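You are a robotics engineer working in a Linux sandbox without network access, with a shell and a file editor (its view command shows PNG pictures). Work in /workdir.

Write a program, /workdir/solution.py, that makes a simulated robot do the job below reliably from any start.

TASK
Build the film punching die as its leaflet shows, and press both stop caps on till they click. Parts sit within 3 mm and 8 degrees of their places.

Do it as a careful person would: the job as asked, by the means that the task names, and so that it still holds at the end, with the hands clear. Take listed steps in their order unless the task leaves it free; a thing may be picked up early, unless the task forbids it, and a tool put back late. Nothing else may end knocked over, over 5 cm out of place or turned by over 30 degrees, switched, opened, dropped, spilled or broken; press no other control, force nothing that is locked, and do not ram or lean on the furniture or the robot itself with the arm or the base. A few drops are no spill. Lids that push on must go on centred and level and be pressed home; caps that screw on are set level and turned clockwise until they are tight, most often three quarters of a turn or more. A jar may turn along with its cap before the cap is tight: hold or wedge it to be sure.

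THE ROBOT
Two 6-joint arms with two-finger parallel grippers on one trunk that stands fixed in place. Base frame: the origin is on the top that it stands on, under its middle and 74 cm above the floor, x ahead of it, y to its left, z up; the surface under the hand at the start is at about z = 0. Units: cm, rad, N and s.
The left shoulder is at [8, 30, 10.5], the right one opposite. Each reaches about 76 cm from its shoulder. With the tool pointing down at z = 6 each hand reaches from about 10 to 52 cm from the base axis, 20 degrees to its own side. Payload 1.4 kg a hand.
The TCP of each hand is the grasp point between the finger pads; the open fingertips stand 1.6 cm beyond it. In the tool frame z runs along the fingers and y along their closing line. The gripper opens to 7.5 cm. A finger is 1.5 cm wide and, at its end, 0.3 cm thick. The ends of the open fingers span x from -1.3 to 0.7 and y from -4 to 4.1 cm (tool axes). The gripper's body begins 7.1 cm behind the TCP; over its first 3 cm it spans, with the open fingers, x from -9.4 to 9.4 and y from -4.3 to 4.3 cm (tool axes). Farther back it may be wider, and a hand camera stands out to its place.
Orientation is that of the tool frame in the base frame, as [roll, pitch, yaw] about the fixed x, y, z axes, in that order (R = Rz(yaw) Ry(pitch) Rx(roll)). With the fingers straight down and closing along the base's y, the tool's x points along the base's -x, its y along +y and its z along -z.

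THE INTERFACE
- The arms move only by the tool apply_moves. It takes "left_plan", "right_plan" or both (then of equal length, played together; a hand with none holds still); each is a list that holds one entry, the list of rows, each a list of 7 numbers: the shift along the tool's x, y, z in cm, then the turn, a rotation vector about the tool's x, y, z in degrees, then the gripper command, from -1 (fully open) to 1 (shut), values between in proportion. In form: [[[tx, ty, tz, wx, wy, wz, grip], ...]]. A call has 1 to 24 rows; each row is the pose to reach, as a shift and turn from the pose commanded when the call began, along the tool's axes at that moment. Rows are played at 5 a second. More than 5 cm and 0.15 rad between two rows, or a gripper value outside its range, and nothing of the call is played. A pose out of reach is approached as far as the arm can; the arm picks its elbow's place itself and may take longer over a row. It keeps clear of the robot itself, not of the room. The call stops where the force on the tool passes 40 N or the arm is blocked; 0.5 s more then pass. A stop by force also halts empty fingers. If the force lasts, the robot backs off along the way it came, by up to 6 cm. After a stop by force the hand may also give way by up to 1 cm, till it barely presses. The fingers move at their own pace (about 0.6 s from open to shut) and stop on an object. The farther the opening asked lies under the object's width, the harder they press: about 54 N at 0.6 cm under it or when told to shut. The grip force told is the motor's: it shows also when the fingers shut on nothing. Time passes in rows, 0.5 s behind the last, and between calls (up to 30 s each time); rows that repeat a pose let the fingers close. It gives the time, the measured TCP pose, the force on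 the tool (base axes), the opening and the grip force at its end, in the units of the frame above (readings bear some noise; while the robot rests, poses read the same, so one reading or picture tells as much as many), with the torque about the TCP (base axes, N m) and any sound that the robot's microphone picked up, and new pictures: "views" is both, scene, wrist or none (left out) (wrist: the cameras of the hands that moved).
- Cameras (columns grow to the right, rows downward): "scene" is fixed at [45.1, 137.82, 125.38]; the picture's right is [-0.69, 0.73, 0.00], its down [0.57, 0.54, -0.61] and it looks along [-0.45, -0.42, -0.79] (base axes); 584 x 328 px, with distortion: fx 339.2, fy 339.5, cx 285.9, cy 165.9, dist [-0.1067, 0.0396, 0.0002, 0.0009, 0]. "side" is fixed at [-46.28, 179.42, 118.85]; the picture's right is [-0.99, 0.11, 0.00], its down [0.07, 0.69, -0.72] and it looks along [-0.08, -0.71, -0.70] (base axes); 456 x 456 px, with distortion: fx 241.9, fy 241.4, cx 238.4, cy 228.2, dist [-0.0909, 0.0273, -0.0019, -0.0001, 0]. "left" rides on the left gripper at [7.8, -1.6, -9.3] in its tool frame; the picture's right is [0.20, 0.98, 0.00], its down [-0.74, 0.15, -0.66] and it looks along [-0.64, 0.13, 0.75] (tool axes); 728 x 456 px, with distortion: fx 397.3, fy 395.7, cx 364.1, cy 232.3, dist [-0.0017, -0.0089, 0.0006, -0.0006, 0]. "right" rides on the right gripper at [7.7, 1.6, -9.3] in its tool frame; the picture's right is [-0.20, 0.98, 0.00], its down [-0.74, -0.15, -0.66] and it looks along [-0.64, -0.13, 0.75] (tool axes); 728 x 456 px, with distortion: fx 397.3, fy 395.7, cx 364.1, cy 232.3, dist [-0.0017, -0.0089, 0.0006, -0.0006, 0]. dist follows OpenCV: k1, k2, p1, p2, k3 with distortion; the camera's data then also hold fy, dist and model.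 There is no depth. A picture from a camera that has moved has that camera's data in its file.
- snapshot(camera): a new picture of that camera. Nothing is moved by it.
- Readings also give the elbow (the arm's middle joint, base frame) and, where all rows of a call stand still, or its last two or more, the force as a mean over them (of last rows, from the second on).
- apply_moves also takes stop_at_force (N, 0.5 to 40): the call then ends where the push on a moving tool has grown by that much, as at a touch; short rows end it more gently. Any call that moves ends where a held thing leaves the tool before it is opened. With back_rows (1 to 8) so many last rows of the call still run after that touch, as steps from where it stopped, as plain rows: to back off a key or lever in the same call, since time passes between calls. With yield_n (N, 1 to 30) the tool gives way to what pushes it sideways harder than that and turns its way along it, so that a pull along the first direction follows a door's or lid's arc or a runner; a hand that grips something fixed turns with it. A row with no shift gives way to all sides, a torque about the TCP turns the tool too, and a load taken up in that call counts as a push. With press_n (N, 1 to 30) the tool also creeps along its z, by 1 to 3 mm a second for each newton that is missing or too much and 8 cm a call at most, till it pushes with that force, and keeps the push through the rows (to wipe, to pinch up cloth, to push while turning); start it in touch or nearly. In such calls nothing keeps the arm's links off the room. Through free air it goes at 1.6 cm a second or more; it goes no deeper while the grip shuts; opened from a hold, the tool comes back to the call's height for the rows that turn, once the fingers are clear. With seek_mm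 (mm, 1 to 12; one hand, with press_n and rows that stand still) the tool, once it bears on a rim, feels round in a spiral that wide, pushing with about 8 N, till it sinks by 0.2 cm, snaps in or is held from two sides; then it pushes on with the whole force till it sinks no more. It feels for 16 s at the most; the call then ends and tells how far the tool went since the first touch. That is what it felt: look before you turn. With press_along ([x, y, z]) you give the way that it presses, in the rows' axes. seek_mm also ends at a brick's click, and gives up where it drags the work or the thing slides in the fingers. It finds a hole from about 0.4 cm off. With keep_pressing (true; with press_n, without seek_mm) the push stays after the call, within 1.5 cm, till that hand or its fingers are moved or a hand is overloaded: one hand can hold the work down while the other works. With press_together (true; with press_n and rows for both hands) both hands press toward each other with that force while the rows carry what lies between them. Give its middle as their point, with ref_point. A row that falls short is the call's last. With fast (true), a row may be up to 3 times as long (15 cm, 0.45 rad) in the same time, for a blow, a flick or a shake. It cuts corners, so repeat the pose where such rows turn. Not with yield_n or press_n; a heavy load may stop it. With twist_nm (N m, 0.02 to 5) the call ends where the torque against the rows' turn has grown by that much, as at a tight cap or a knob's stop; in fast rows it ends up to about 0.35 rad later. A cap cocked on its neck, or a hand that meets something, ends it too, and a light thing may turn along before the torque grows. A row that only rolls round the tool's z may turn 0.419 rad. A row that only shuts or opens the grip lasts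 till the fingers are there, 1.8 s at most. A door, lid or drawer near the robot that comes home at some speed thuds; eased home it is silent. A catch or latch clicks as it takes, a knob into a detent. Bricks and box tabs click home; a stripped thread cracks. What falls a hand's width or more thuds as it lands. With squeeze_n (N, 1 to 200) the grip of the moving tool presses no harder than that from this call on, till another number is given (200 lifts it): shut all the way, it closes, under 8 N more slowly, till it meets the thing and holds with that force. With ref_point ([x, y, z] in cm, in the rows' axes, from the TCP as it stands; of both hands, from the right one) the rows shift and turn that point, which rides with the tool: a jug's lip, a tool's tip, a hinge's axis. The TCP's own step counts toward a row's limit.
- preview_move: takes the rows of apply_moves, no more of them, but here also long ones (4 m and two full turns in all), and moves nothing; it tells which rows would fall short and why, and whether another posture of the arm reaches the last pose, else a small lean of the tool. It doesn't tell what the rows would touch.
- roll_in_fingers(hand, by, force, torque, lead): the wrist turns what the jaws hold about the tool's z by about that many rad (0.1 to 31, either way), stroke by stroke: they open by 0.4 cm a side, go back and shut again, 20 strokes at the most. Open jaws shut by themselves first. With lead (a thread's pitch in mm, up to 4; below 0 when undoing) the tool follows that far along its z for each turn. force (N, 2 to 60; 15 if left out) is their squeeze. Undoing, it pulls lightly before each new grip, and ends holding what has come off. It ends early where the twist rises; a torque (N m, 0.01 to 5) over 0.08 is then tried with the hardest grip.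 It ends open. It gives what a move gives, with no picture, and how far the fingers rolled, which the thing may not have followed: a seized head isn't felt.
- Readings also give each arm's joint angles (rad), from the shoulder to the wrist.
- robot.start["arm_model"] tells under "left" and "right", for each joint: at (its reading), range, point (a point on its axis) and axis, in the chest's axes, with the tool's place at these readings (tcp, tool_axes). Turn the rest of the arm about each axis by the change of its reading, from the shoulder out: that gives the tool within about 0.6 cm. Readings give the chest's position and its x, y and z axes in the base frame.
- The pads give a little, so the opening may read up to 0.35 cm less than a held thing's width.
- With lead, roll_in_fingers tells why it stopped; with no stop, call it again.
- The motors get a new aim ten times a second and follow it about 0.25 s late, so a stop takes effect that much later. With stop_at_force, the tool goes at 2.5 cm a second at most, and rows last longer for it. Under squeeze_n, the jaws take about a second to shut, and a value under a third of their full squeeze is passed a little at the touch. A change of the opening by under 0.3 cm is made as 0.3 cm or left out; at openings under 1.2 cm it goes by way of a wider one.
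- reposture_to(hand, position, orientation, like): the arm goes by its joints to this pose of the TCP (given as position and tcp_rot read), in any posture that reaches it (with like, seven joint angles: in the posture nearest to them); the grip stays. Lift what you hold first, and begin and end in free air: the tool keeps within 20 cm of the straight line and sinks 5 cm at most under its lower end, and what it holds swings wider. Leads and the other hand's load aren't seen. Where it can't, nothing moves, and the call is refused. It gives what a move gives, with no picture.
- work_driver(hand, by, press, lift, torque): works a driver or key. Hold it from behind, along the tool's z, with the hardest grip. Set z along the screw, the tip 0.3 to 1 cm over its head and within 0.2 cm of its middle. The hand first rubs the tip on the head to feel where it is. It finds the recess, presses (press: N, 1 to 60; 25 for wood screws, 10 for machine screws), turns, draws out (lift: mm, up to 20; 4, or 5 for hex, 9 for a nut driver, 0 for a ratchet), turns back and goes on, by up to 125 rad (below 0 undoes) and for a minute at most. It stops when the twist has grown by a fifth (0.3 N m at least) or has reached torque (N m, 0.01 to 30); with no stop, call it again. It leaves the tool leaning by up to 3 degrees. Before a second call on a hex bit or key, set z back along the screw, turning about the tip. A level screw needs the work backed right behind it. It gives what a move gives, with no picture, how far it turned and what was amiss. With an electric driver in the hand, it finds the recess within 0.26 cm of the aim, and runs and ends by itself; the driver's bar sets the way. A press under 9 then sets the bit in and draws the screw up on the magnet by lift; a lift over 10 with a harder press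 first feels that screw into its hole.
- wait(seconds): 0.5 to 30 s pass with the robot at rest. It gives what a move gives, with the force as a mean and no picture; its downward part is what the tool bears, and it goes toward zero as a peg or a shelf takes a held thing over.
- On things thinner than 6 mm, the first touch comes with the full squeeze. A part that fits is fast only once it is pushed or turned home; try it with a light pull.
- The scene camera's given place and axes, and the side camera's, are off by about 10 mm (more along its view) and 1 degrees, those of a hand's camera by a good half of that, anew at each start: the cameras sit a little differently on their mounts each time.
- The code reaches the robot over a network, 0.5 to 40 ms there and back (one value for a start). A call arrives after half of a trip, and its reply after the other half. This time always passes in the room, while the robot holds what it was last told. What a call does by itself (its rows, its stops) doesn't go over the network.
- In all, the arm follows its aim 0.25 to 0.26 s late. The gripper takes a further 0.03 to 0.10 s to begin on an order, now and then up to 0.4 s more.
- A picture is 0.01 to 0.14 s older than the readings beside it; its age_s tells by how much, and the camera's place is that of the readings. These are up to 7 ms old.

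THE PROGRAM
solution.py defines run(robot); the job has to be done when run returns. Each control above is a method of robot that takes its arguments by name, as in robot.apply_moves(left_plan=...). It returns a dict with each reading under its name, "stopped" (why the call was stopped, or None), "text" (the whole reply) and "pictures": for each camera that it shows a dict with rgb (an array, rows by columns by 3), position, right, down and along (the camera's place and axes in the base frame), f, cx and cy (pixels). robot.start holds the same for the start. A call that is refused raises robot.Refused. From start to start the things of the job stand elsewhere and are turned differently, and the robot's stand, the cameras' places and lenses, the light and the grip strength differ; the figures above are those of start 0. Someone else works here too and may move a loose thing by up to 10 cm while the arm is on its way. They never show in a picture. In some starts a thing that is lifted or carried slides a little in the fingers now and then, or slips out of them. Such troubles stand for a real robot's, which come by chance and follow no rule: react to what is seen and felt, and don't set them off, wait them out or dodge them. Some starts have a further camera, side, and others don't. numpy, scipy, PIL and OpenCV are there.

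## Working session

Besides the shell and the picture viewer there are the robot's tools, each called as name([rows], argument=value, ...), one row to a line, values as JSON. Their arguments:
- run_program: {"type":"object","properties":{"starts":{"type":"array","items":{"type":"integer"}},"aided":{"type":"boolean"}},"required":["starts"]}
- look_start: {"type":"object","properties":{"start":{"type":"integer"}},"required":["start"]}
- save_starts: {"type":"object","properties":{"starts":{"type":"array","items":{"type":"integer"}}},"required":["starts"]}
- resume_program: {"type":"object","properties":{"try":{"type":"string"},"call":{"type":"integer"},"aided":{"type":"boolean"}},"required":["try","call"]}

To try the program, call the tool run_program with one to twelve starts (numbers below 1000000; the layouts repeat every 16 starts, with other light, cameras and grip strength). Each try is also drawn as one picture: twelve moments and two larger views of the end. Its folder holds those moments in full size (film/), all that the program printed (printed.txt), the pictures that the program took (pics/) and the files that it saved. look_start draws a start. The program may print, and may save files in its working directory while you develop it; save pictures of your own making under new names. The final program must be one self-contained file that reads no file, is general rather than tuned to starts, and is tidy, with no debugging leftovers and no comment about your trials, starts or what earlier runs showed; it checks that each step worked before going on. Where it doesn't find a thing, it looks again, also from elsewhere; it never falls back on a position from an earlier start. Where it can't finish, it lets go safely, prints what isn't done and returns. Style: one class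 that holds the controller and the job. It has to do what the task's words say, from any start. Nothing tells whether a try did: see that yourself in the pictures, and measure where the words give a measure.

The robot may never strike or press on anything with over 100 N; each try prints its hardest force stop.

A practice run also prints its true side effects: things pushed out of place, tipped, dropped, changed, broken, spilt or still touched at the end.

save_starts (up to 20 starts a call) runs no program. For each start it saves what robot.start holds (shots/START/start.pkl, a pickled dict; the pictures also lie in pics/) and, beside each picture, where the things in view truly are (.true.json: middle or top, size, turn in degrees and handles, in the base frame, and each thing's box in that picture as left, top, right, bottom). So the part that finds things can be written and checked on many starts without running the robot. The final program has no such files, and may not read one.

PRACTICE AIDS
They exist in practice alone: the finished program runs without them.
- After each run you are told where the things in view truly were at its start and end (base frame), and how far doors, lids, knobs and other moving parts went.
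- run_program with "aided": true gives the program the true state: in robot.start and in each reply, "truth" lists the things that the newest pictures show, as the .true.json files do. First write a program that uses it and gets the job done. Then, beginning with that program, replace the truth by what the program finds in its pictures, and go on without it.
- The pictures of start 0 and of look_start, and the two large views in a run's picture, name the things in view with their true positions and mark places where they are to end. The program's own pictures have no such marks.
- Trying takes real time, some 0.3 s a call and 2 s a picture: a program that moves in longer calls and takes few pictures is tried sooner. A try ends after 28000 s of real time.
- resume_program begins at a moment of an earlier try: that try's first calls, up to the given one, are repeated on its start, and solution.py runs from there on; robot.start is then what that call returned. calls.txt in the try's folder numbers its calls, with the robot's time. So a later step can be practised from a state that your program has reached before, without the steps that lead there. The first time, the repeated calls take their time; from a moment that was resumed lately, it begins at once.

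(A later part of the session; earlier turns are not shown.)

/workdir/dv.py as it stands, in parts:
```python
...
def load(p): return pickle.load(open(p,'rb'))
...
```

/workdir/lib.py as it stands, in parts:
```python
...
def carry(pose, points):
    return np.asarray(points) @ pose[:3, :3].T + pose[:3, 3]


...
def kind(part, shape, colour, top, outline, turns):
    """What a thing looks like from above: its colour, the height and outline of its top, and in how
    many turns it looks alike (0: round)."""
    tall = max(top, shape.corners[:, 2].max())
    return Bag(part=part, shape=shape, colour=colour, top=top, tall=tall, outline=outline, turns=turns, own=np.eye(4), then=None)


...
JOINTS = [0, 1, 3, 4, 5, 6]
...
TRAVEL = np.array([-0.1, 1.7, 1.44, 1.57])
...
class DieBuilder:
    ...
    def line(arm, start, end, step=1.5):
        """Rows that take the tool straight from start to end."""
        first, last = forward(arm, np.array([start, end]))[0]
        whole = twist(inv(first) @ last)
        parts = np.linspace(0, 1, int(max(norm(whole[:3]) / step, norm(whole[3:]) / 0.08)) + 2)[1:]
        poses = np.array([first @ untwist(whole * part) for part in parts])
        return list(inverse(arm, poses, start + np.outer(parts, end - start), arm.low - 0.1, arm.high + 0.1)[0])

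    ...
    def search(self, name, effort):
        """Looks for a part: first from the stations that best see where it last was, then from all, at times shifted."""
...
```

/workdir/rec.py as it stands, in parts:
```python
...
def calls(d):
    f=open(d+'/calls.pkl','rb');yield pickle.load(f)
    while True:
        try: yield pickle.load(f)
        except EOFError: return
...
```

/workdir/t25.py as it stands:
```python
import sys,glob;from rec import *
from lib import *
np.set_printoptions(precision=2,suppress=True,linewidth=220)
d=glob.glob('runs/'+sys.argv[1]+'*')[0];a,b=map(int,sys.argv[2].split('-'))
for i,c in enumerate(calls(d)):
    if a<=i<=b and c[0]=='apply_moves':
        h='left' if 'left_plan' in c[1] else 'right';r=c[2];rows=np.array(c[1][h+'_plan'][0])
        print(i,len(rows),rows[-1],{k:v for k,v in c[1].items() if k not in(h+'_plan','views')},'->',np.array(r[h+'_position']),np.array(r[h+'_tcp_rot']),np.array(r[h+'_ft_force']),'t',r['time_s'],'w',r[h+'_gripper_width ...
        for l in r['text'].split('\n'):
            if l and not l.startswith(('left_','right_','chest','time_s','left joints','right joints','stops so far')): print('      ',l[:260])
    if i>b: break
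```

View /workdir/runs/031_start230/film.png

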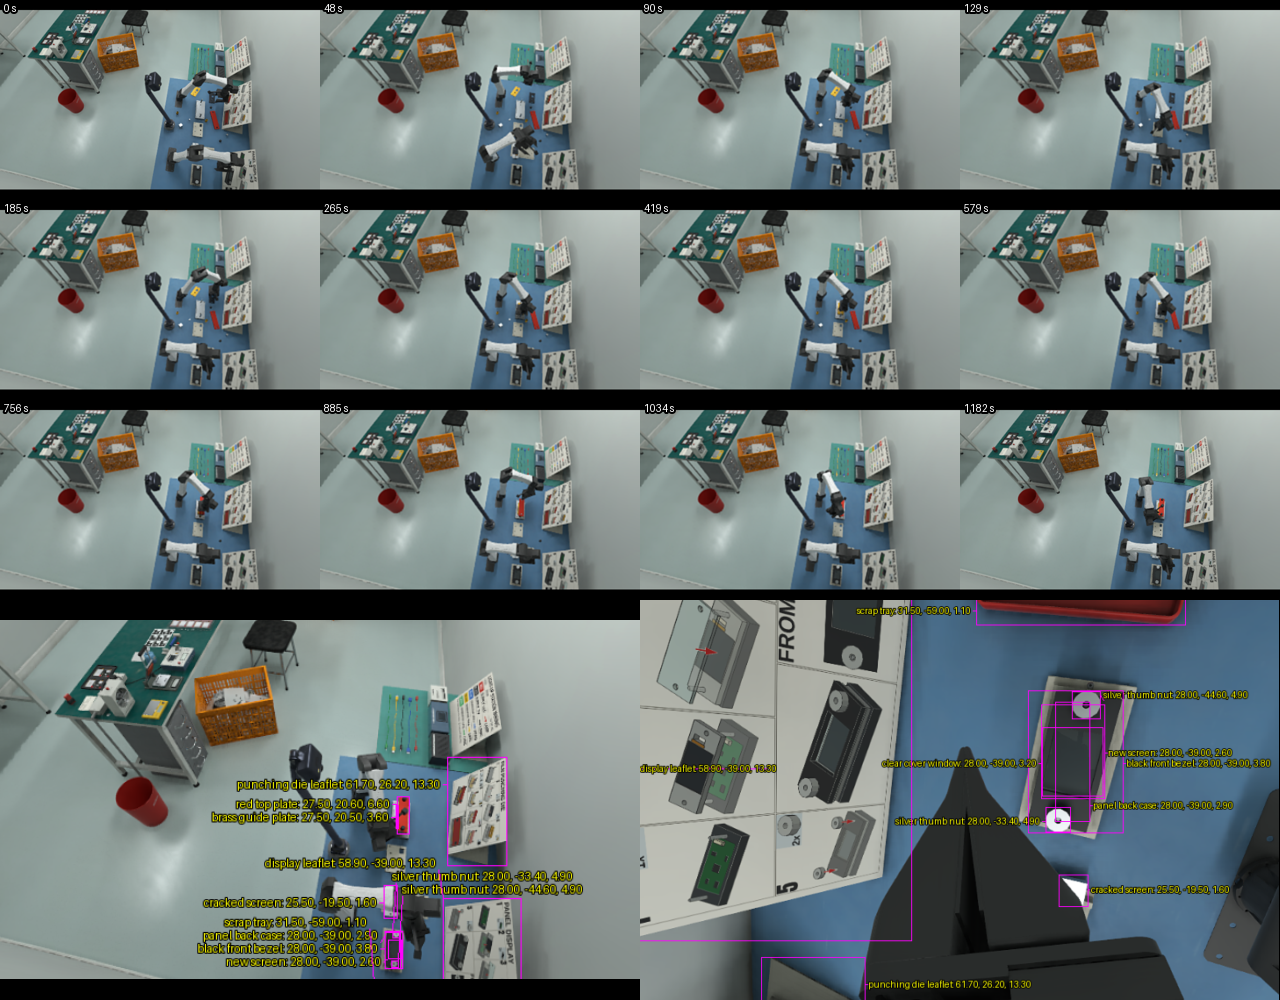

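```bash
cd /workdir; cat rec.py; python3 - <<'E'
import pickle
t=pickle.load(open('truth.pkl','rb'))
print(type(t))
for k in range(16):
    L=t[k]; L=L if isinstance(L,list) else list(L.values())
    print(k,[(x['name'],x.get('centre'),x.get('size'),x.get('yaw')) for x in L if not any(w in x['name'] for w in('punch','dowel','plate','spring','cap','base'))])
E
```

```text
"""recorder and replayer of robot calls"""
import pickle,time,numpy as np
class Recorder:
    def __init__(s,robot,path='calls.pkl'):
        s._r=robot;s.start=robot.start;s.Refused=robot.Refused;s.f=open(path,'wb');pickle.dump(robot.start,s.f);s.n=0;s.last={};s.time=0
    def __getattr__(s,name):
        def call(**k):
            try: r=getattr(s._r,name)(**k)
            except s.Refused as e: r=e
            s.n+=1;pickle.dump((name,k,r if isinstance(r,dict) else str(r)),s.f);s.f.flush()
            if not isinstance(r,dict): raise r
            s.last=r;s.time=r.get('time_s',s.time)
            return r
        return call
class End(BaseException): pass
def calls(d):
    f=open(d+'/calls.pkl','rb');yield pickle.load(f)
    while True:
        try: yield pickle.load(f)
        except EOFError: return
class Replay:
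    class Refused(Exception): pass
    def __init__(s,d,strict=False): s.it=calls(d);s.start=next(s.it);s.n=0;s.strict=strict
    def __getattr__(s,name):
        def call(**k):
            while True:
                c=next(s.it,None);s.n+=1
                if c is None: raise End('end of record')
                if c[0]==name: break
                if c[0]=='preview_move': continue
                raise End(f'call {s.n}: {name} asked, {c[0]} recorded')
            if isinstance(c[2],str): raise s.Refused(c[2])
            return c[2]
        return call
<class 'dict'>
0 [('scrap tray', [31.5, -39.0, 1.1], [12.0, 19.0, 2.2], -90.0), ('black front bezel', [28.0, -19.0, 3.8], [13.2, 6.0, 0.8], -90.0), ('new screen', [28.0, -19.0, 2.6], [12.8, 5.2, 0.8], -90.0), ('display leaflet', [58.9, -19.0, 13.3], [42.0, 19.3, 26.5], -90.0), ('cracked screen', [25.5, 0.5, 1.6], [12.8, 5.2, 0.8], -87.0), ('yellow plug', [21.7, 83.5, 0.6], [1.5, 1.2, 5.0], 180.0), ('green plug', [17.6, 84.8, 0.6], [1.1, 1.1, 5.1], 180.0), ('blue plug', [29.9, 84.3, 0.6], [2.0, 1.1, 4.6], -180.0), ('panel back case', [28.0, -19.0, 2.9], [13.2, 6.0, 4.5], -90.0), ('silver thumb nut', [28.0, -24.6, 4.9], [2.4, 2.4, 1.5], -90.0), ('clear cover window', [28.0, -19.0, 3.2], [13.0, 5.6, 0.4], -90.0), ('silver thumb nut', [28.0, -13.4, 4.9], [2.4, 2.4, 1.5], -90.0)]
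1 [('cracked screen', [25.5, -29.5, 1.6], [12.8, 5.2, 0.8], -87.0), ('silver thumb nut', [28.0, -43.4, 4.9], [2.4, 2.4, 1.5], -90.0), ('black front bezel', [28.0, -49.0, 3.8], [13.2, 6.0, 0.8], -90.0), ('clear cover window', [28.0, -49.0, 3.2], [13.0, 5.6, 0.4], -90.0), ('new screen', [28.0, -49.0, 2.6], [12.8, 5.2, 0.8], -90.0), ('panel back case', [28.0, -49.0, 2.9], [13.2, 6.0, 4.5], -90.0), ('display leaflet', [58.9, -49.0, 13.3], [42.0, 19.3, 26.5], -90.0), ('yellow plug', [21.7, 53.5, 0.6], [1.5, 1.2, 5.0], 180.0), ('green plug', [17.6, 54.8, 0.6], [1.1, 1.1, 5.1], 180.0), ('black plug', [25.8, 55.5, 0.6], [1.2, 1.2, 4.6], 180.0), ('blue plug', [29.9, 54.3, 0.6], [2.0, 1.1, 4.6], -180.0), ('red plug', [34.0, 56.3, 0.6], [1.2, 1.2, 4.6], 180.0)]
2 [('black front bezel', [28.0, -29.0, 3.8], [13.2, 6.0, 0.8], -90.0), ('silver thumb nut', [28.0, -23.4, 4.9], [2.4, 2.4, 1.5], -90.0), ('display leaflet', [58.9, -29.0, 13.3], [42.0, 19.3, 26.5], -90.0), ('scrap tray', [31.5, -49.0, 1.1], [12.0, 19.0, 2.2], -90.0), ('cracked screen', [25.5, -9.5, 1.6], [12.8, 5.2, 0.8], -87.0), ('yellow plug', [21.7, 73.5, 0.6], [1.5, 1.2, 5.0], 180.0), ('blue plug', [29.9, 74.3, 0.6], [2.0, 1.1, 4.6], -180.0), ('green plug', [17.6, 74.8, 0.6], [1.1, 1.1, 5.1], 180.0), ('silver thumb nut', [28.0, -34.6, 4.9], [2.4, 2.4, 1.5], -90.0), ('clear cover window', [28.0, -29.0, 3.2], [13.0, 5.6, 0.4], -90.0), ('new screen', [28.0, -29.0, 2.6], [12.8, 5.2, 0.8], -90.0), ('panel back case', [28.0, -29.0, 2.9], [13.2, 6.0, 4.5], -90.0)]
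3 [('cracked screen', [25.5, -29.5, 1.6], [12.8, 5.2, 0.8], -87.0), ('silver thumb nut', [28.0, -43.4, 4.9], [2.4, 2.4, 1.5], -90.0), ('black front bezel', [28.0, -49.0, 3.8], [13.2, 6.0, 0.8], -90.0), ('new screen', [28.0, -49.0, 2.6], [12.8, 5.2, 0.8], -90.0), ('panel back case', [28.0, -49.0, 2.9], [13.2, 6.0, 4.5], -90.0), ('display leaflet', [58.9, -49.0, 13.3], [42.0, 19.3, 26.5], -90.0), ('silver thumb nut', [28.0, -54.6, 4.9], [2.4, 2.4, 1.5], -90.0), ('scrap tray', [31.5, -69.0, 1.1], [12.0, 19.0, 2.2], -90.0), ('yellow plug', [21.7, 53.5, 0.6], [1.5, 1.2, 5.0], 180.0), ('green plug', [17.6, 54.8, 0.6], [1.1, 1.1, 5.1], 180.0), ('black plug', [25.8, 55.5, 0.6], [1.2, 1.2, 4.6], 180.0), ('blue plug', [29.9, 54.3, 0.6], [2.0, 1.1, 4.6], -180.0), ('red plug', [34.0, 56.3, 0.6], [1.2, 1.2, 4.6], 180.0)]
4 [('cracked screen', [25.5, -39.5, 1.6], [12.8, 5.2, 0.8], -87.0), ('red plug', [34.0, 46.3, 0.6], [1.2, 1.2, 4.6], 180.0), ('blue plug', [29.9, 44.3, 0.6], [2.0, 1.1, 4.6], -180.0), ('black plug', [25.8, 45.5, 0.6], [1.2, 1.2, 4.6], 180.0), ('yellow plug', [21.7, 43.5, 0.6], [1.5, 1.2, 5.0], 180.0), ('silver thumb nut', [28.0, -53.4, 4.9], [2.4, 2.4, 1.5], -90.0), ('black front bezel', [28.0, -59.0, 3.8], [13.2, 6.0, 0.8], -90.0), ('green plug', [17.6, 44.8, 0.6], [1.1, 1.1, 5.1], 180.0), ('clear cover window', [28.0, -59.0, 3.2], [13.0, 5.6, 0.4], -90.0), ('new screen', [28.0, -59.0, 2.6], [12.8, 5.2, 0.8], -90.0), ('panel back case', [28.0, -59.0, 2.9], [13.2, 6.0, 4.5], -90.0)]
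5 [('scrap tray', [31.5, -39.0, 1.1], [12.0, 19.0, 2.2], -90.0), ('black front bezel', [28.0, -19.0, 3.8], [13.2, 6.0, 0.8], -90.0), ('display leaflet', [58.9, -19.0, 13.3], [42.0, 19.3, 26.5], -90.0), ('cracked screen', [25.5, 0.5, 1.6], [12.8, 5.2, 0.8], -87.0), ('yellow plug', [21.7, 83.5, 0.6], [1.5, 1.2, 5.0], 180.0), ('green plug', [17.6, 84.8, 0.6], [1.1, 1.1, 5.1], 180.0), ('blue plug', [29.9, 84.3, 0.6], [2.0, 1.1, 4.6], -180.0), ('new screen', [28.0, -19.0, 2.6], [12.8, 5.2, 0.8], -90.0), ('panel back case', [28.0, -19.0, 2.9], [13.2, 6.0, 4.5], -90.0), ('silver thumb nut', [28.0, -13.4, 4.9], [2.4, 2.4, 1.5], -90.0), ('silver thumb nut', [28.0, -24.6, 4.9], [2.4, 2.4, 1.5], -90.0), ('clear cover window', [28.0, -19.0, 3.2], [13.0, 5.6, 0.4], -90.0)]
6 [('silver thumb nut', [28.0, -33.4, 4.9], [2.4, 2.4, 1.5], -90.0), ('black front bezel', [28.0, -39.0, 3.8], [13.2, 6.0, 0.8], -90.0), ('cracked screen', [25.5, -19.5, 1.6], [12.8, 5.2, 0.8], -87.0), ('display leaflet', [58.9, -39.0, 13.3], [42.0, 19.3, 26.5], -90.0), ('scrap tray', [31.5, -59.0, 1.1], [12.0, 19.0, 2.2], -90.0), ('yellow plug', [21.7, 63.5, 0.6], [1.5, 1.2, 5.0], 180.0), ('green plug', [17.6, 64.8, 0.6], [1.1, 1.1, 5.1], 180.0), ('black plug', [25.8, 65.5, 0.6], [1.2, 1.2, 4.6], 180.0), ('blue plug', [29.9, 64.3, 0.6], [2.0, 1.1, 4.6], -180.0), ('clear cover window', [28.0, -39.0, 3.2], [13.0, 5.6, 0.4], -90.0), ('new screen', [28.0, -39.0, 2.6], [12.8, 5.2, 0.8], -90.0)]
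7 [('cracked screen', [25.5, -39.5, 1.6], [12.8, 5.2, 0.8], -87.0), ('red plug', [34.0, 46.3, 0.6], [1.2, 1.2, 4.6], 180.0), ('blue plug', [29.9, 44.3, 0.6], [2.0, 1.1, 4.6], -180.0), ('silver thumb nut', [28.0, -53.4, 4.9], [2.4, 2.4, 1.5], -90.0), ('black front bezel', [28.0, -59.0, 3.8], [13.2, 6.0, 0.8], -90.0), ('new screen', [28.0, -59.0, 2.6], [12.8, 5.2, 0.8], -90.0), ('panel back case', [28.0, -59.0, 2.9], [13.2, 6.0, 4.5], -90.0), ('silver thumb nut', [28.0, -64.6, 4.9], [2.4, 2.4, 1.5], -90.0), ('black plug', [25.8, 45.5, 0.6], [1.2, 1.2, 4.6], 180.0), ('green plug', [17.6, 44.8, 0.6], [1.1, 1.1, 5.1], 180.0), ('yellow plug', [21.7, 43.5, 0.6], [1.5, 1.2, 5.0], 180.0), ('clear cover window', [28.0, -59.0, 3.2], [13.0, 5.6, 0.4], -90.0)]
8 [('cracked screen', [25.5, -39.5, 1.6], [12.8, 5.2, 0.8], -87.0), ('red plug', [34.0, 46.3, 0.6], [1.2, 1.2, 4.6], 180.0), ('blue plug', [29.9, 44.3, 0.6], [2.0, 1.1, 4.6], -180.0), ('display leaflet', [58.9, -59.0, 13.3], [42.0, 19.3, 26.5], -90.0), ('wiring chart', [63.9, 65.2, 13.3], [42.0, 19.3, 26.5], -90.0), ('green plug', [17.6, 44.8, 0.6], [1.1, 1.1, 5.1], 180.0), ('black plug', [25.8, 45.5, 0.6], [1.2, 1.2, 4.6], 180.0), ('yellow plug', [21.7, 43.5, 0.6], [1.5, 1.2, 5.0], 180.0), ('silver thumb nut', [28.0, -53.4, 4.9], [2.4, 2.4, 1.5], -90.0), ('black front bezel', [28.0, -59.0, 3.8], [13.2, 6.0, 0.8], -90.0), ('clear cover window', [28.0, -59.0, 3.2], [13.0, 5.6, 0.4], -90.0)]
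9 [('cracked screen', [25.5, -39.5, 1.6], [12.8, 5.2, 0.8], -87.0), ('red plug', [34.0, 46.3, 0.6], [1.2, 1.2, 4.6], 180.0), ('blue plug', [29.9, 44.3, 0.6], [2.0, 1.1, 4.6], -180.0), ('black plug', [25.8, 45.5, 0.6], [1.2, 1.2, 4.6], 180.0), ('yellow plug', [21.7, 43.5, 0.6], [1.5, 1.2, 5.0], 180.0), ('green plug', [17.6, 44.8, 0.6], [1.1, 1.1, 5.1], 180.0), ('black front bezel', [28.0, -59.0, 3.8], [13.2, 6.0, 0.8], -90.0), ('new screen', [28.0, -59.0, 2.6], [12.8, 5.2, 0.8], -90.0), ('panel back case', [28.0, -59.0, 2.9], [13.2, 6.0, 4.5], -90.0), ('display leaflet', [58.9, -59.0, 13.3], [42.0, 19.3, 26.5], -90.0)]
10 [('black front bezel', [28.0, -29.0, 3.8], [13.2, 6.0, 0.8], -90.0), ('new screen', [28.0, -29.0, 2.6], [12.8, 5.2, 0.8], -90.0), ('display leaflet', [58.9, -29.0, 13.3], [42.0, 19.3, 26.5], -90.0), ('scrap tray', [31.5, -49.0, 1.1], [12.0, 19.0, 2.2], -90.0), ('cracked screen', [25.5, -9.5, 1.6], [12.8, 5.2, 0.8], -87.0), ('blue plug', [29.9, 74.3, 0.6], [2.0, 1.1, 4.6], -180.0), ('yellow plug', [21.7, 73.5, 0.6], [1.5, 1.2, 5.0], 180.0), ('green plug', [17.6, 74.8, 0.6], [1.1, 1.1, 5.1], 180.0), ('black plug', [25.8, 75.5, 0.6], [1.2, 1.2, 4.6], 180.0), ('red plug', [34.0, 76.3, 0.6], [1.2, 1.2, 4.6], 180.0), ('silver thumb nut', [28.0, -34.6, 4.9], [2.4, 2.4, 1.5], -90.0), ('clear cover window', [28.0, -29.0, 3.2], [13.0, 5.6, 0.4], -90.0), ('silver thumb nut', [28.0, -23.4, 4.9], [2.4, 2.4, 1.5], -90.0), ('panel back case', [28.0, -29.0, 2.9], [13.2, 6.0, 4.5], -90.0)]
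11 [('cracked screen', [25.5, -29.5, 1.6], [12.8, 5.2, 0.8], -87.0), ('silver thumb nut', [28.0, -43.4, 4.9], [2.4, 2.4, 1.5], -90.0), ('black front bezel', [28.0, -49.0, 3.8], [13.2, 6.0, 0.8], -90.0), ('clear cover window', [28.0, -49.0, 3.2], [13.0, 5.6, 0.4], -90.0), ('new screen', [28.0, -49.0, 2.6], [12.8, 5.2, 0.8], -90.0), ('panel back case', [28.0, -49.0, 2.9], [13.2, 6.0, 4.5], -90.0), ('display leaflet', [58.9, -49.0, 13.3], [42.0, 19.3, 26.5], -90.0), ('silver thumb nut', [28.0, -54.6, 4.9], [2.4, 2.4, 1.5], -90.0), ('yellow plug', [21.7, 53.5, 0.6], [1.5, 1.2, 5.0], 180.0), ('green plug', [17.6, 54.8, 0.6], [1.1, 1.1, 5.1], 180.0), ('black plug', [25.8, 55.5, 0.6], [1.2, 1.2, 4.6], 180.0), ('blue plug', [29.9, 54.3, 0.6], [2.0, 1.1, 4.6], -180.0), ('red plug', [34.0, 56.3, 0.6], [1.2, 1.2, 4.6], 180.0)]
12 [('black front bezel', [28.0, -29.0, 3.8], [13.2, 6.0, 0.8], -90.0), ('silver thumb nut', [28.0, -34.6, 4.9], [2.4, 2.4, 1.5], -90.0), ('silver thumb nut', [28.0, -23.4, 4.9], [2.4, 2.4, 1.5], -90.0), ('display leaflet', [58.9, -29.0, 13.3], [42.0, 19.3, 26.5], -90.0), ('scrap tray', [31.5, -49.0, 1.1], [12.0, 19.0, 2.2], -90.0), ('cracked screen', [25.5, -9.5, 1.6], [12.8, 5.2, 0.8], -87.0), ('yellow plug', [21.7, 73.5, 0.6], [1.5, 1.2, 5.0], 180.0), ('black plug', [25.8, 75.5, 0.6], [1.2, 1.2, 4.6], 180.0), ('green plug', [17.6, 74.8, 0.6], [1.1, 1.1, 5.1], 180.0), ('clear cover window', [28.0, -29.0, 3.2], [13.0, 5.6, 0.4], -90.0), ('new screen', [28.0, -29.0, 2.6], [12.8, 5.2, 0.8], -90.0), ('panel back case', [28.0, -29.0, 2.9], [13.2, 6.0, 4.5], -90.0)]
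13 [('cracked screen', [25.5, -29.5, 1.6], [12.8, 5.2, 0.8], -87.0), ('silver thumb nut', [28.0, -43.4, 4.9], [2.4, 2.4, 1.5], -90.0), ('black front bezel', [28.0, -49.0, 3.8], [13.2, 6.0, 0.8], -90.0), ('new screen', [28.0, -49.0, 2.6], [12.8, 5.2, 0.8], -90.0), ('panel back case', [28.0, -49.0, 2.9], [13.2, 6.0, 4.5], -90.0), ('display leaflet', [58.9, -49.0, 13.3], [42.0, 19.3, 26.5], -90.0), ('silver thumb nut', [28.0, -54.6, 4.9], [2.4, 2.4, 1.5], -90.0), ('scrap tray', [31.5, -69.0, 1.1], [12.0, 19.0, 2.2], -90.0), ('yellow plug', [21.7, 53.5, 0.6], [1.5, 1.2, 5.0], 180.0), ('green plug', [17.6, 54.8, 0.6], [1.1, 1.1, 5.1], 180.0), ('black plug', [25.8, 55.5, 0.6], [1.2, 1.2, 4.6], 180.0), ('blue plug', [29.9, 54.3, 0.6], [2.0, 1.1, 4.6], -180.0), ('clear cover window', [28.0, -49.0, 3.2], [13.0, 5.6, 0.4], -90.0)]
14 [('cracked screen', [25.5, -39.5, 1.6], [12.8, 5.2, 0.8], -87.0), ('red plug', [34.0, 46.3, 0.6], [1.2, 1.2, 4.6], 180.0), ('silver thumb nut', [28.0, -53.4, 4.9], [2.4, 2.4, 1.5], -90.0), ('black front bezel', [28.0, -59.0, 3.8], [13.2, 6.0, 0.8], -90.0), ('new screen', [28.0, -59.0, 2.6], [12.8, 5.2, 0.8], -90.0), ('panel back case', [28.0, -59.0, 2.9], [13.2, 6.0, 4.5], -90.0), ('display leaflet', [58.9, -59.0, 13.3], [42.0, 19.3, 26.5], -90.0), ('silver thumb nut', [28.0, -64.6, 4.9], [2.4, 2.4, 1.5], -90.0), ('green plug', [17.6, 44.8, 0.6], [1.1, 1.1, 5.1], 180.0), ('black plug', [25.8, 45.5, 0.6], [1.2, 1.2, 4.6], 180.0), ('yellow plug', [21.7, 43.5, 0.6], [1.5, 1.2, 5.0], 180.0), ('blue plug', [29.9, 44.3, 0.6], [2.0, 1.1, 4.6], -180.0), ('clear cover window', [28.0, -59.0, 3.2], [13.0, 5.6, 0.4], -90.0)]
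15 [('cracked screen', [25.5, -29.5, 1.6], [12.8, 5.2, 0.8], -87.0), ('silver thumb nut', [28.0, -43.4, 4.9], [2.4, 2.4, 1.5], -90.0), ('black front bezel', [28.0, -49.0, 3.8], [13.2, 6.0, 0.8], -90.0), ('new screen', [28.0, -49.0, 2.6], [12.8, 5.2, 0.8], -90.0), ('panel back case', [28.0, -49.0, 2.9], [13.2, 6.0, 4.5], -90.0), ('display leaflet', [58.9, -49.0, 13.3], [42.0, 19.3, 26.5], -90.0), ('yellow plug', [21.7, 53.5, 0.6], [1.5, 1.2, 5.0], 180.0), ('green plug', [17.6, 54.8, 0.6], [1.1, 1.1, 5.1], 180.0), ('black plug', [25.8, 55.5, 0.6], [1.2, 1.2, 4.6], 180.0), ('blue plug', [29.9, 54.3, 0.6], [2.0, 1.1, 4.6], -180.0), ('clear cover window', [28.0, -49.0, 3.2], [13.0, 5.6, 0.4], -90.0), ('silver thumb nut', [28.0, -54.6, 4.9], [2.4, 2.4, 1.5], -90.0)]
```

```bash
cd /workdir; cat > t27.py <<'E'
import sys,glob,pickle
from lib import *
ims=[]
for r in sys.argv[1:]:
    n,B=pickle.load(open(glob.glob('runs/'+r+'*')[0]+'/ck_0.pkl','rb'))
    g=B.clutter;im=cv2.applyColorMap(np.clip((g.heights+3)*8,0,255).astype('u1'),cv2.COLORMAP_JET)
    im=cv2.resize(im,None,fx=2,fy=2,interpolation=0)
    for t in B.things:
        c=carry(t.pose,np.c_[t.kind.outline,np.zeros(len(t.kind.outline))])[:,:2]
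        cv2.polylines(im,[np.rint((c-g.low)/g.cell*2).astype('i4')],True,(255,255,255))
    for x in range(0,80,10): cv2.line(im,(int((x+10)*4),0),(int((x+10)*4),8),(255,255,255))
    ims.append(im[::-1])
cv2.imwrite('v/a.png',np.hstack(ims))
E
python3 t27.py 031_start230 031_start217 031_start224 031_start211
```

```text
(no output)
```

View /workdir/v/a.png

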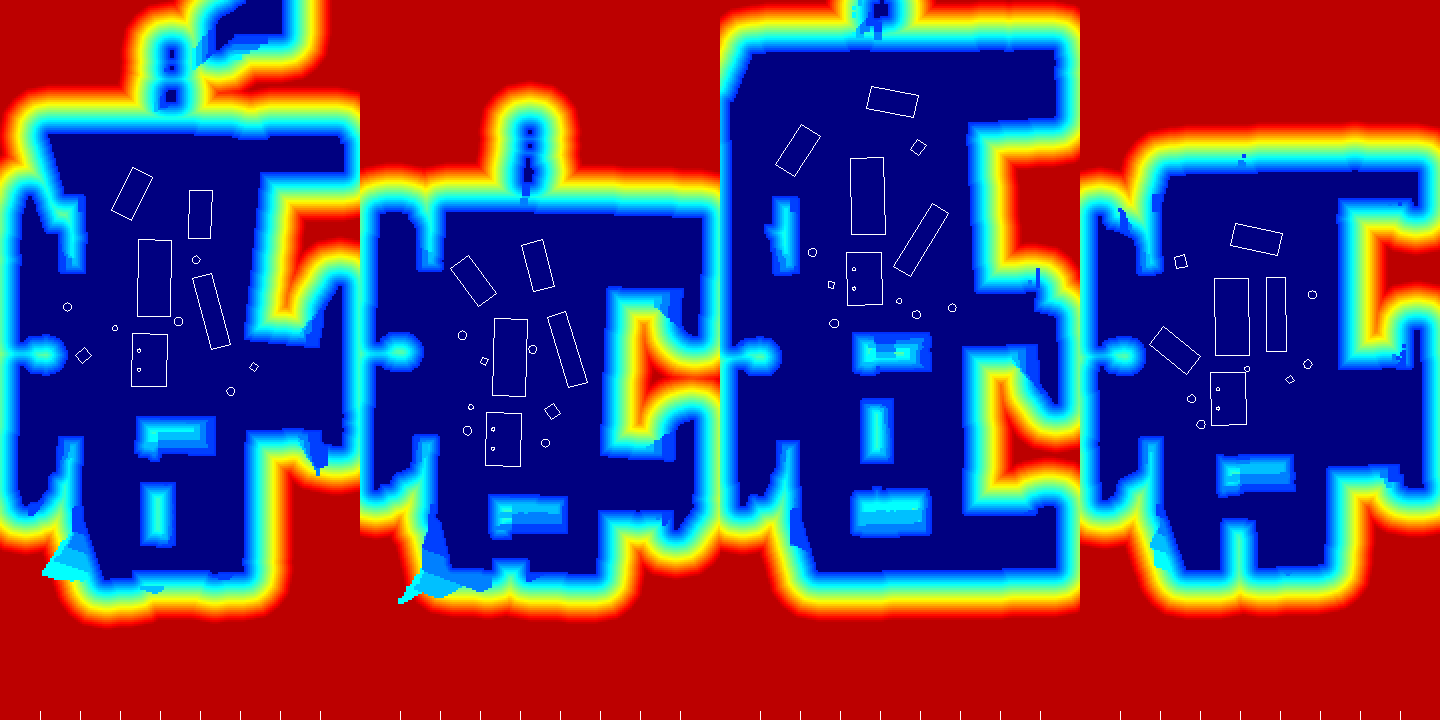

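```bash
cd /workdir; cat > t28.py <<'E'
import glob,re,collections,sys
S=collections.defaultdict(list)
for f in sorted(sum([glob.glob('runs/%s*/log.txt'%p) for p in sys.argv[1:]],[])):
    cur=None
    for l in open(f):
        m=re.match(r'\[\d+\] PLAN (.*?) \[.*?\] (\w+) cost (\S+) pitch (\S+) grasp \d+ \d+ (STAGE)?',l)
        if m:
            cur=None
            if not m[5]:
                cur=dict(taps=0,hard=0,tamp=0,set=0,f=f.split('/')[1],picked=0,ent=0);n=m[1];n='plate' if n in('die plate','guide plate') else 'punch' if 'punch' in n else n
                S[n,float(m[4])].append(cur)
        elif cur is not None:
            if 'PICKED' in l: cur['picked']=1
            if 'ENTERED' in l: cur['ent']=1
            if cur['picked'] and not cur['ent'] and ' press 10 ' in l: cur['taps']+=1
            if re.search(r' press (30|39) ',l): cur['hard']+=1
            if 'TAMP' in l: cur['tamp']+=1
            if 'SETBACK' in l and 'slipped' not in l: cur['set']+=1;cur['why']=l.split('SETBACK')[1].strip()
            if 'STEP' in l: cur=None
for k in sorted(S):
    v=S[k];print(k,'n',len(v),'taps',sorted(c['taps'] for c in v)[::-1][:8],'mean %.1f'%(sum(c['taps'] for c in v)/len(v)),'hard',sum(c['hard']>0 for c in v),'tamp',sum(c['tamp']>0 for c in v),[(c['f'],c['why'][-22:]) for c in v if c['set']][:3])
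E
python3 t28.py 030 031
```

```text
('cap', -0.55) n 1 taps [1] mean 1.0 hard 1 tamp 1 [('031_start230', 'cap is not on its seat')]
('cap', -0.35) n 2 taps [2, 1] mean 1.5 hard 0 tamp 0 []
('cap', -0.17) n 2 taps [1, 1] mean 1.0 hard 0 tamp 0 []
('cap', 0.0) n 37 taps [3, 2, 1, 1, 1, 1, 1, 1] mean 0.9 hard 0 tamp 0 [('031_start217', ' not where it was seen'), ('031_start217', ' not where it was seen'), ('031_start217', ' not where it was seen')]
('dowel', 0.0) n 41 taps [14, 3, 3, 2, 2, 2, 1, 1] mean 1.5 hard 0 tamp 0 [('030_start211', 'e dowel does not go in')]
('plate', -0.35) n 4 taps [1, 1, 1, 0] mean 0.8 hard 0 tamp 0 []
('plate', -0.17) n 2 taps [6, 1] mean 3.5 hard 0 tamp 0 []
('plate', 0.0) n 40 taps [3, 2, 2, 1, 1, 1, 1, 1] mean 0.9 hard 0 tamp 0 [('031_start222', ' not where it was seen'), ('031_start222', 's not get to its place'), ('031_start223', 's not get to its place')]
('plate', 0.17) n 1 taps [1] mean 1.0 hard 0 tamp 0 []
('punch', -0.55) n 2 taps [3, 1] mean 2.0 hard 0 tamp 0 []
('punch', -0.17) n 6 taps [14, 5, 2, 2, 1, 1] mean 4.2 hard 0 tamp 0 [('031_start223', 'w punch does not go in')]
('punch', 0.0) n 48 taps [10, 4, 4, 3, 3, 2, 2, 2] mean 1.5 hard 0 tamp 0 [('031_start230', ' not where it was seen')]
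('punch', 0.17) n 3 taps [2, 1, 1] mean 1.3 hard 0 tamp 0 []
('punch', 0.35) n 4 taps [1, 1, 1, 0] mean 0.8 hard 0 tamp 0 [('031_start220', 's not get to its place')]
('spring', -0.35) n 2 taps [1, 0] mean 0.5 hard 0 tamp 0 []
('spring', -0.17) n 5 taps [1, 1, 1, 1, 1] mean 1.0 hard 0 tamp 0 []
('spring', 0.0) n 37 taps [1, 1, 1, 1, 1, 1, 1, 1] mean 0.9 hard 0 tamp 0 [('031_start219', ' not where it was seen'), ('031_start221', ' not where it was seen')]
('top plate', 0.0) n 17 taps [7, 5, 4, 3, 3, 1, 1, 1] mean 2.0 hard 0 tamp 1 [('030_start211', 'ate is not on its seat')]
('top plate', 0.17) n 2 taps [1, 1] mean 1.0 hard 0 tamp 0 []
('top plate', 0.35) n 1 taps [1] mean 1.0 hard 0 tamp 1 []
```

```bash
cd /workdir; grep -A45 "STEP 1[01]" runs/031_start217/log.txt | grep -v "offset\|>> stopped" | cut -c1-150 | uniq -c | tail -42
```

```text
      1 [549]    fit cap (0.02 -0.08 -0.17|-0.0 0.0 -0.0) 0.87/67
      1 [553]   press 9 dz -0.12 F [0.7 0.2 0.8]
      1 [557]    fit cap (0.05 -0.16 -0.00|-0.0 0.0 -0.0) 0.87/67
      1 [560] PICKED width 1.90 hold (-0.17 0.00 -0.02|0.0 -0.1 0.0)
      1 [563]    fit cap (0.02 -0.05 -0.00|0.0 0.0 -0.0) 0.73/67
      2 [563]    fit cap (0.02 -0.05 -0.00|0.0 0.3 -0.0) 0.73/67
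      1 [563]    fit guide plate (-0.12 0.11 0.06|0.3 0.3 0.2) 0.91/269
      1 [567]    fit cap (0.02 -0.05 0.00|0.0 0.0 -0.0) 0.72/67
      2 [567]    fit cap (0.02 -0.05 0.00|0.0 0.3 -0.0) 0.72/67
      1 [567]    fit guide plate (0.01 0.04 -0.02|0.1 0.0 0.0) 0.90/276
      1 [570]    fit cap (0.02 -0.05 -0.00|0.0 0.0 -0.0) 0.72/67
      2 [570]    fit cap (0.02 -0.05 -0.00|0.0 0.4 -0.0) 0.72/67
      1 [570]    fit guide plate (0.00 -0.12 -0.12|-0.1 0.1 -0.1) 0.90/272
      1 [574]    fit cap (0.02 -0.05 0.00|0.0 0.0 -0.0) 0.74/67
      1 --
      1 [586] STEP 11 cap t=850 real 729
      1 [586] SEARCH cap 0
      1 [599] CHANGES [array([24.04, -6.55,  2.17]), array([26.53, -9.92,  0.  ])]
      1 [604] IDENTIFIED [24.04 -6.55  2.17] nothing TRUE [33.2, 2.6, 0.9] yaw -24.0 tilt 0
      1 [611] IDENTIFIED [26.53 -9.92  0.  ] nothing TRUE [33.2, 2.6, 0.9] yaw -24.0 tilt 0
      1 [611] THINGS [('cap', 'loose', [33.2, 2.5])]
      1 [613] PLAN cap [33.15  2.46] right cost 7.2 pitch 0.00 grasp 0 160 
      1 [617]    fit cap (-0.06 0.04 -0.08|0.0 0.0 0.0) 0.76/19
     18 [620]    fit cap (0.00 0.00 0.00|0.0 0.0 0.0) 0.00/0
      1 [620] SETBACK the cap is not where it was seen
      1 [622] SEARCH cap 1
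      1 [649] CHANGES [array([28.4 , -9.44,  0.  ]), array([30.07,  8.5 ,  2.2 ])]
      1 [655] IDENTIFIED [28.4  -9.44  0.  ] nothing 
      1 [661] IDENTIFIED [30.07  8.5   2.2 ] nothing TRUE [27.5, 8.3, 8.2] yaw -24.0 tilt 0
      1 [661] THINGS [('cap', 'loose', [33.2, 2.4])]
      1 [664] PLAN cap [33.18  2.43] right cost 7.6 pitch 0.00 grasp 0 176 
      1 [667]    fit cap (-0.15 0.08 -0.09|0.0 0.0 -0.0) 0.73/18
      1 [667]    fit cap (-0.80 0.07 -0.21|-0.0 0.0 -0.0) 0.70/18
      1 [667]    fit cap (-0.49 -0.55 -0.12|0.0 0.0 0.0) 0.73/18
      1 [667]    fit cap (0.17 -0.54 -0.02|0.0 0.0 -0.0) 0.74/18
      1 [667]    fit cap (0.00 0.00 0.00|0.0 0.0 0.0) 0.00/0
      1 [667]    fit cap (0.18 0.71 -0.04|-0.0 0.0 -0.0) 0.73/18
      1 [667]    fit cap (-0.45 0.69 -0.18|-0.0 0.0 -0.0) 0.73/18
      1 [667]    fit cap (0.49 0.98 0.39|-0.0 0.0 -0.0) 0.05/54
      1 [667]    fit cap (0.08 -0.39 -0.07|0.0 -0.0 -0.0) 0.04/58
      1 [667]    fit cap (0.14 0.66 0.06|-0.0 0.0 -0.0) 0.10/20
      3 [667]    fit cap (0.00 0.00 0.00|0.0 0.0 0.0) 0.00/0
```

```bash
cd /workdir; python3 t25.py 031_start220 293-302 | cut -c1-330; python3 t25.py 031_start222 212-218 | cut -c1-330;  python3 t25.py 031_start223 139-145 | cut -c1-330
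```

```text
295 24 [-25.77  20.33   6.7   -6.7  -21.72 -47.61  -0.23] {} -> [52.45  5.23 13.7 ] [3.13 0.46 2.36] [ 5.9 -2.4  1.9] t 418.0 w 4.59
296 6 [ 3.36 -0.16  6.45  2.01  7.43 -0.86 -0.23] {} -> [52.23  5.27  6.83] [-3.11  0.34  2.38] [-1.9  1.5  0. ] t 419.7 w 4.59
297 2 [ 0.05  0.33  0.42 -0.35  0.22 -0.21 -0.23] {} -> [52.58  5.26  6.2 ] [-3.11  0.33  2.38] [-1.   0.5  1.1] t 420.6 w 4.59
299 3 [ 0.56  0.24  0.55 -0.64 -0.32 -0.76 -0.23] {'stop_at_force': 15} -> [52.19  5.66  4.58] [-3.11  0.32  2.39] [ 2.6 -1.7 -0.8] t 421.9 w 4.59
300 4 [-0.58  0.22 -0.81 -0.33 -1.11 -0.21 -0.23] {'stop_at_force': 15} -> [52.12  5.54  4.63] [-3.12  0.33  2.39] [-9.3  5.1 -2.9] t 422.9 w 4.59
       stopped in row 2 (left hand): the force on the tool changed by as much as was asked; the commanded pose now lies on the row's line, as far along as the tool got
301 8 [-1.   -0.1  -3.21  0.01  0.03 -0.   -0.23] {} -> [52.08  5.78  8.3 ] [-3.12  0.34  2.4 ] [-3.3  1.2 -2. ] t 425.0 w 4.59
302 19 [ 24.55  -6.9  -18.43  -3.06  13.14  -0.71  -0.23] {} -> [26.45 20.72 17.62] [3.11 0.12 2.41] [-0.5  1.2 -0.8] t 429.4 w 4.59
212 8 [-0.03 -0.31  3.21  0.57 -0.15  0.47 -0.92] {'stop_at_force': 15} -> [11.49 15.46  3.26] [ 3.13 -0.02 -2.73] [0.4 0.1 1.2] t 323.7 w 7.2
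213 2 [ 0.02 -0.    0.22 -0.05 -0.03  0.31 -0.92] {'stop_at_force': 15} -> [11.49 15.46  3.26] [ 3.13 -0.02 -2.73] [ 0.7 -0.7  0.9] t 324.7 w 7.2
215 4 [ 0.08  0.04  1.36  0.23 -0.02  0.37 -0.92] {'stop_at_force': 15} -> [11.49 15.46  3.26] [ 3.13 -0.02 -2.73] [1.2 0.6 1.6] t 325.5 w 7.2
       left hand out of reach, approached as far as the arm can: row 1 (row 1: the arm would meet the robot's body; short by 0.5 cm and 0.0 rad)
216 4 [ 0.06  0.02  1.36  0.23 -0.02  0.38 -0.92] {'stop_at_force': 15} -> [11.49 15.47  3.26] [ 3.13 -0.02 -2.73] [ 0.  -0.7 -0.1] t 326.2 w 7.2
       left hand out of reach, approached as far as the arm can: row 1 (row 1: the arm would meet the robot's body; short by 0.5 cm and 0.0 rad)
217 4 [ 0.06  0.01  1.36  0.23 -0.02  0.38 -0.92] {'stop_at_force': 15} -> [11.49 15.47  3.26] [ 3.13 -0.02 -2.73] [1.1 0.3 1.3] t 326.9 w 7.2
       left hand out of reach, approached as far as the arm can: row 1 (row 1: the arm would meet the robot's body; short by 0.4 cm and 0.0 rad)
218 8 [ 0.07  0.07 -3.41  0.01 -0.    0.   -0.92] {} -> [11.43 15.54  6.45] [ 3.12 -0.02 -2.73] [ 0.1  0.1 -1.7] t 329.0 w 7.2
139 8 [-0.02 -0.29  2.99  1.27 -0.04  0.31 -0.92] {'stop_at_force': 15} -> [ 8.13 13.57  3.73] [-3.08 -0.01  3.11] [-0.2 -0.2  1.3] t 205.6 w 7.22
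140 2 [-0.02  0.23  0.31 -0.4   0.44  0.14 -0.92] {'stop_at_force': 15} -> [ 8.08 13.73  3.35] [-3.1  -0.02  3.1 ] [-1.  -2.3  0.9] t 206.6 w 7.22
142 4 [-0.09  0.14  1.29  0.24 -0.05 -0.41 -0.92] {'stop_at_force': 15} -> [ 8.12 13.74  3.34] [-3.1  -0.02  3.1 ] [-0.1  0.   1.4] t 207.4 w 7.22
       left hand out of reach, approached as far as the arm can: row 1 (row 1: the arm would meet the robot's body; short by 0.5 cm and 0.0 rad)
143 4 [-0.07  0.12  1.28  0.24 -0.05 -0.41 -0.92] {'stop_at_force': 15} -> [ 8.12 13.74  3.34] [-3.1  -0.02  3.1 ] [-0.9  0.1  0.7] t 208.2 w 7.22
       left hand out of reach, approached as far as the arm can: row 1 (row 1: the arm would meet the robot's body; short by 0.4 cm and 0.0 rad)
144 4 [-0.07  0.12  1.28  0.24 -0.05 -0.41 -0.92] {'stop_at_force': 15} -> [ 8.12 13.74  3.34] [-3.1  -0.02  3.1 ] [-1.6 -0.6  1.3] t 208.9 w 7.22
       left hand out of reach, approached as far as the arm can: row 1 (row 1: the arm would meet the robot's body; short by 0.3 cm and 0.0 rad)
145 8 [ 0.07 -0.13 -3.43  0.02 -0.01  0.   -0.92] {} -> [ 8.24 13.89  6.37] [-3.1  -0.02  3.1 ] [-1.3 -0.6  0.2] t 211.0 w 7.22
```

```bash
cd /workdir; cat > t29.py <<'E'
import sys,glob;from rec import *
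from lib import *
np.set_printoptions(precision=3,suppress=True,linewidth=220)
for d in sorted(glob.glob('runs/'+sys.argv[1]+'*')):
    out=[]
    for i,c in enumerate(calls(d)):
        if i and c[0]=='apply_moves':
            h='left' if 'left_plan' in c[1] else 'right';q=np.array(c[2][h+'_joint angles'])[JOINTS]
            if np.abs(q[1:5]-TRAVEL).max()<0.15 and len(c[1][h+'_plan'][0])>3: out.append((i,h[0],q[1:5]-TRAVEL))
    print(d);[print('  ',*o) for o in out[::max(1,len(out)//8)]]
E
python3 t29.py 031_start21[18]
```

```text
runs/031_start211
   31 l [ 0.044 -0.047  0.005  0.004]
   83 r [ 0.007  0.01  -0.011  0.003]
   169 l [ 0.03   0.007 -0.018 -0.018]
   332 r [ 0.011 -0.002 -0.004  0.006]
   385 l [ 0.021 -0.019  0.005  0.003]
   497 l [-0.012  0.016 -0.009  0.003]
   544 r [ 0.025 -0.028  0.014  0.01 ]
   601 l [ 0.007 -0.011  0.     0.017]
   644 r [ 0.007  0.005 -0.004 -0.003]
runs/031_start218
   52 l [ 0.004  0.009 -0.007 -0.004]
   126 l [0.009 0.007 0.003 0.015]
   174 l [ 0.001  0.01  -0.004 -0.01 ]
   252 l [ 0.011  0.003 -0.007 -0.008]
   305 l [0.002 0.    0.    0.001]
   374 l [ 0.02  -0.014  0.012 -0.008]
   400 l [-0.012  0.103 -0.002 -0.004]
   444 l [ 0.013 -0.012  0.007  0.013]
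   486 l [ 0.001  0.002  0.003 -0.003]
   547 l [ 0.016 -0.019  0.014 -0.027]
```

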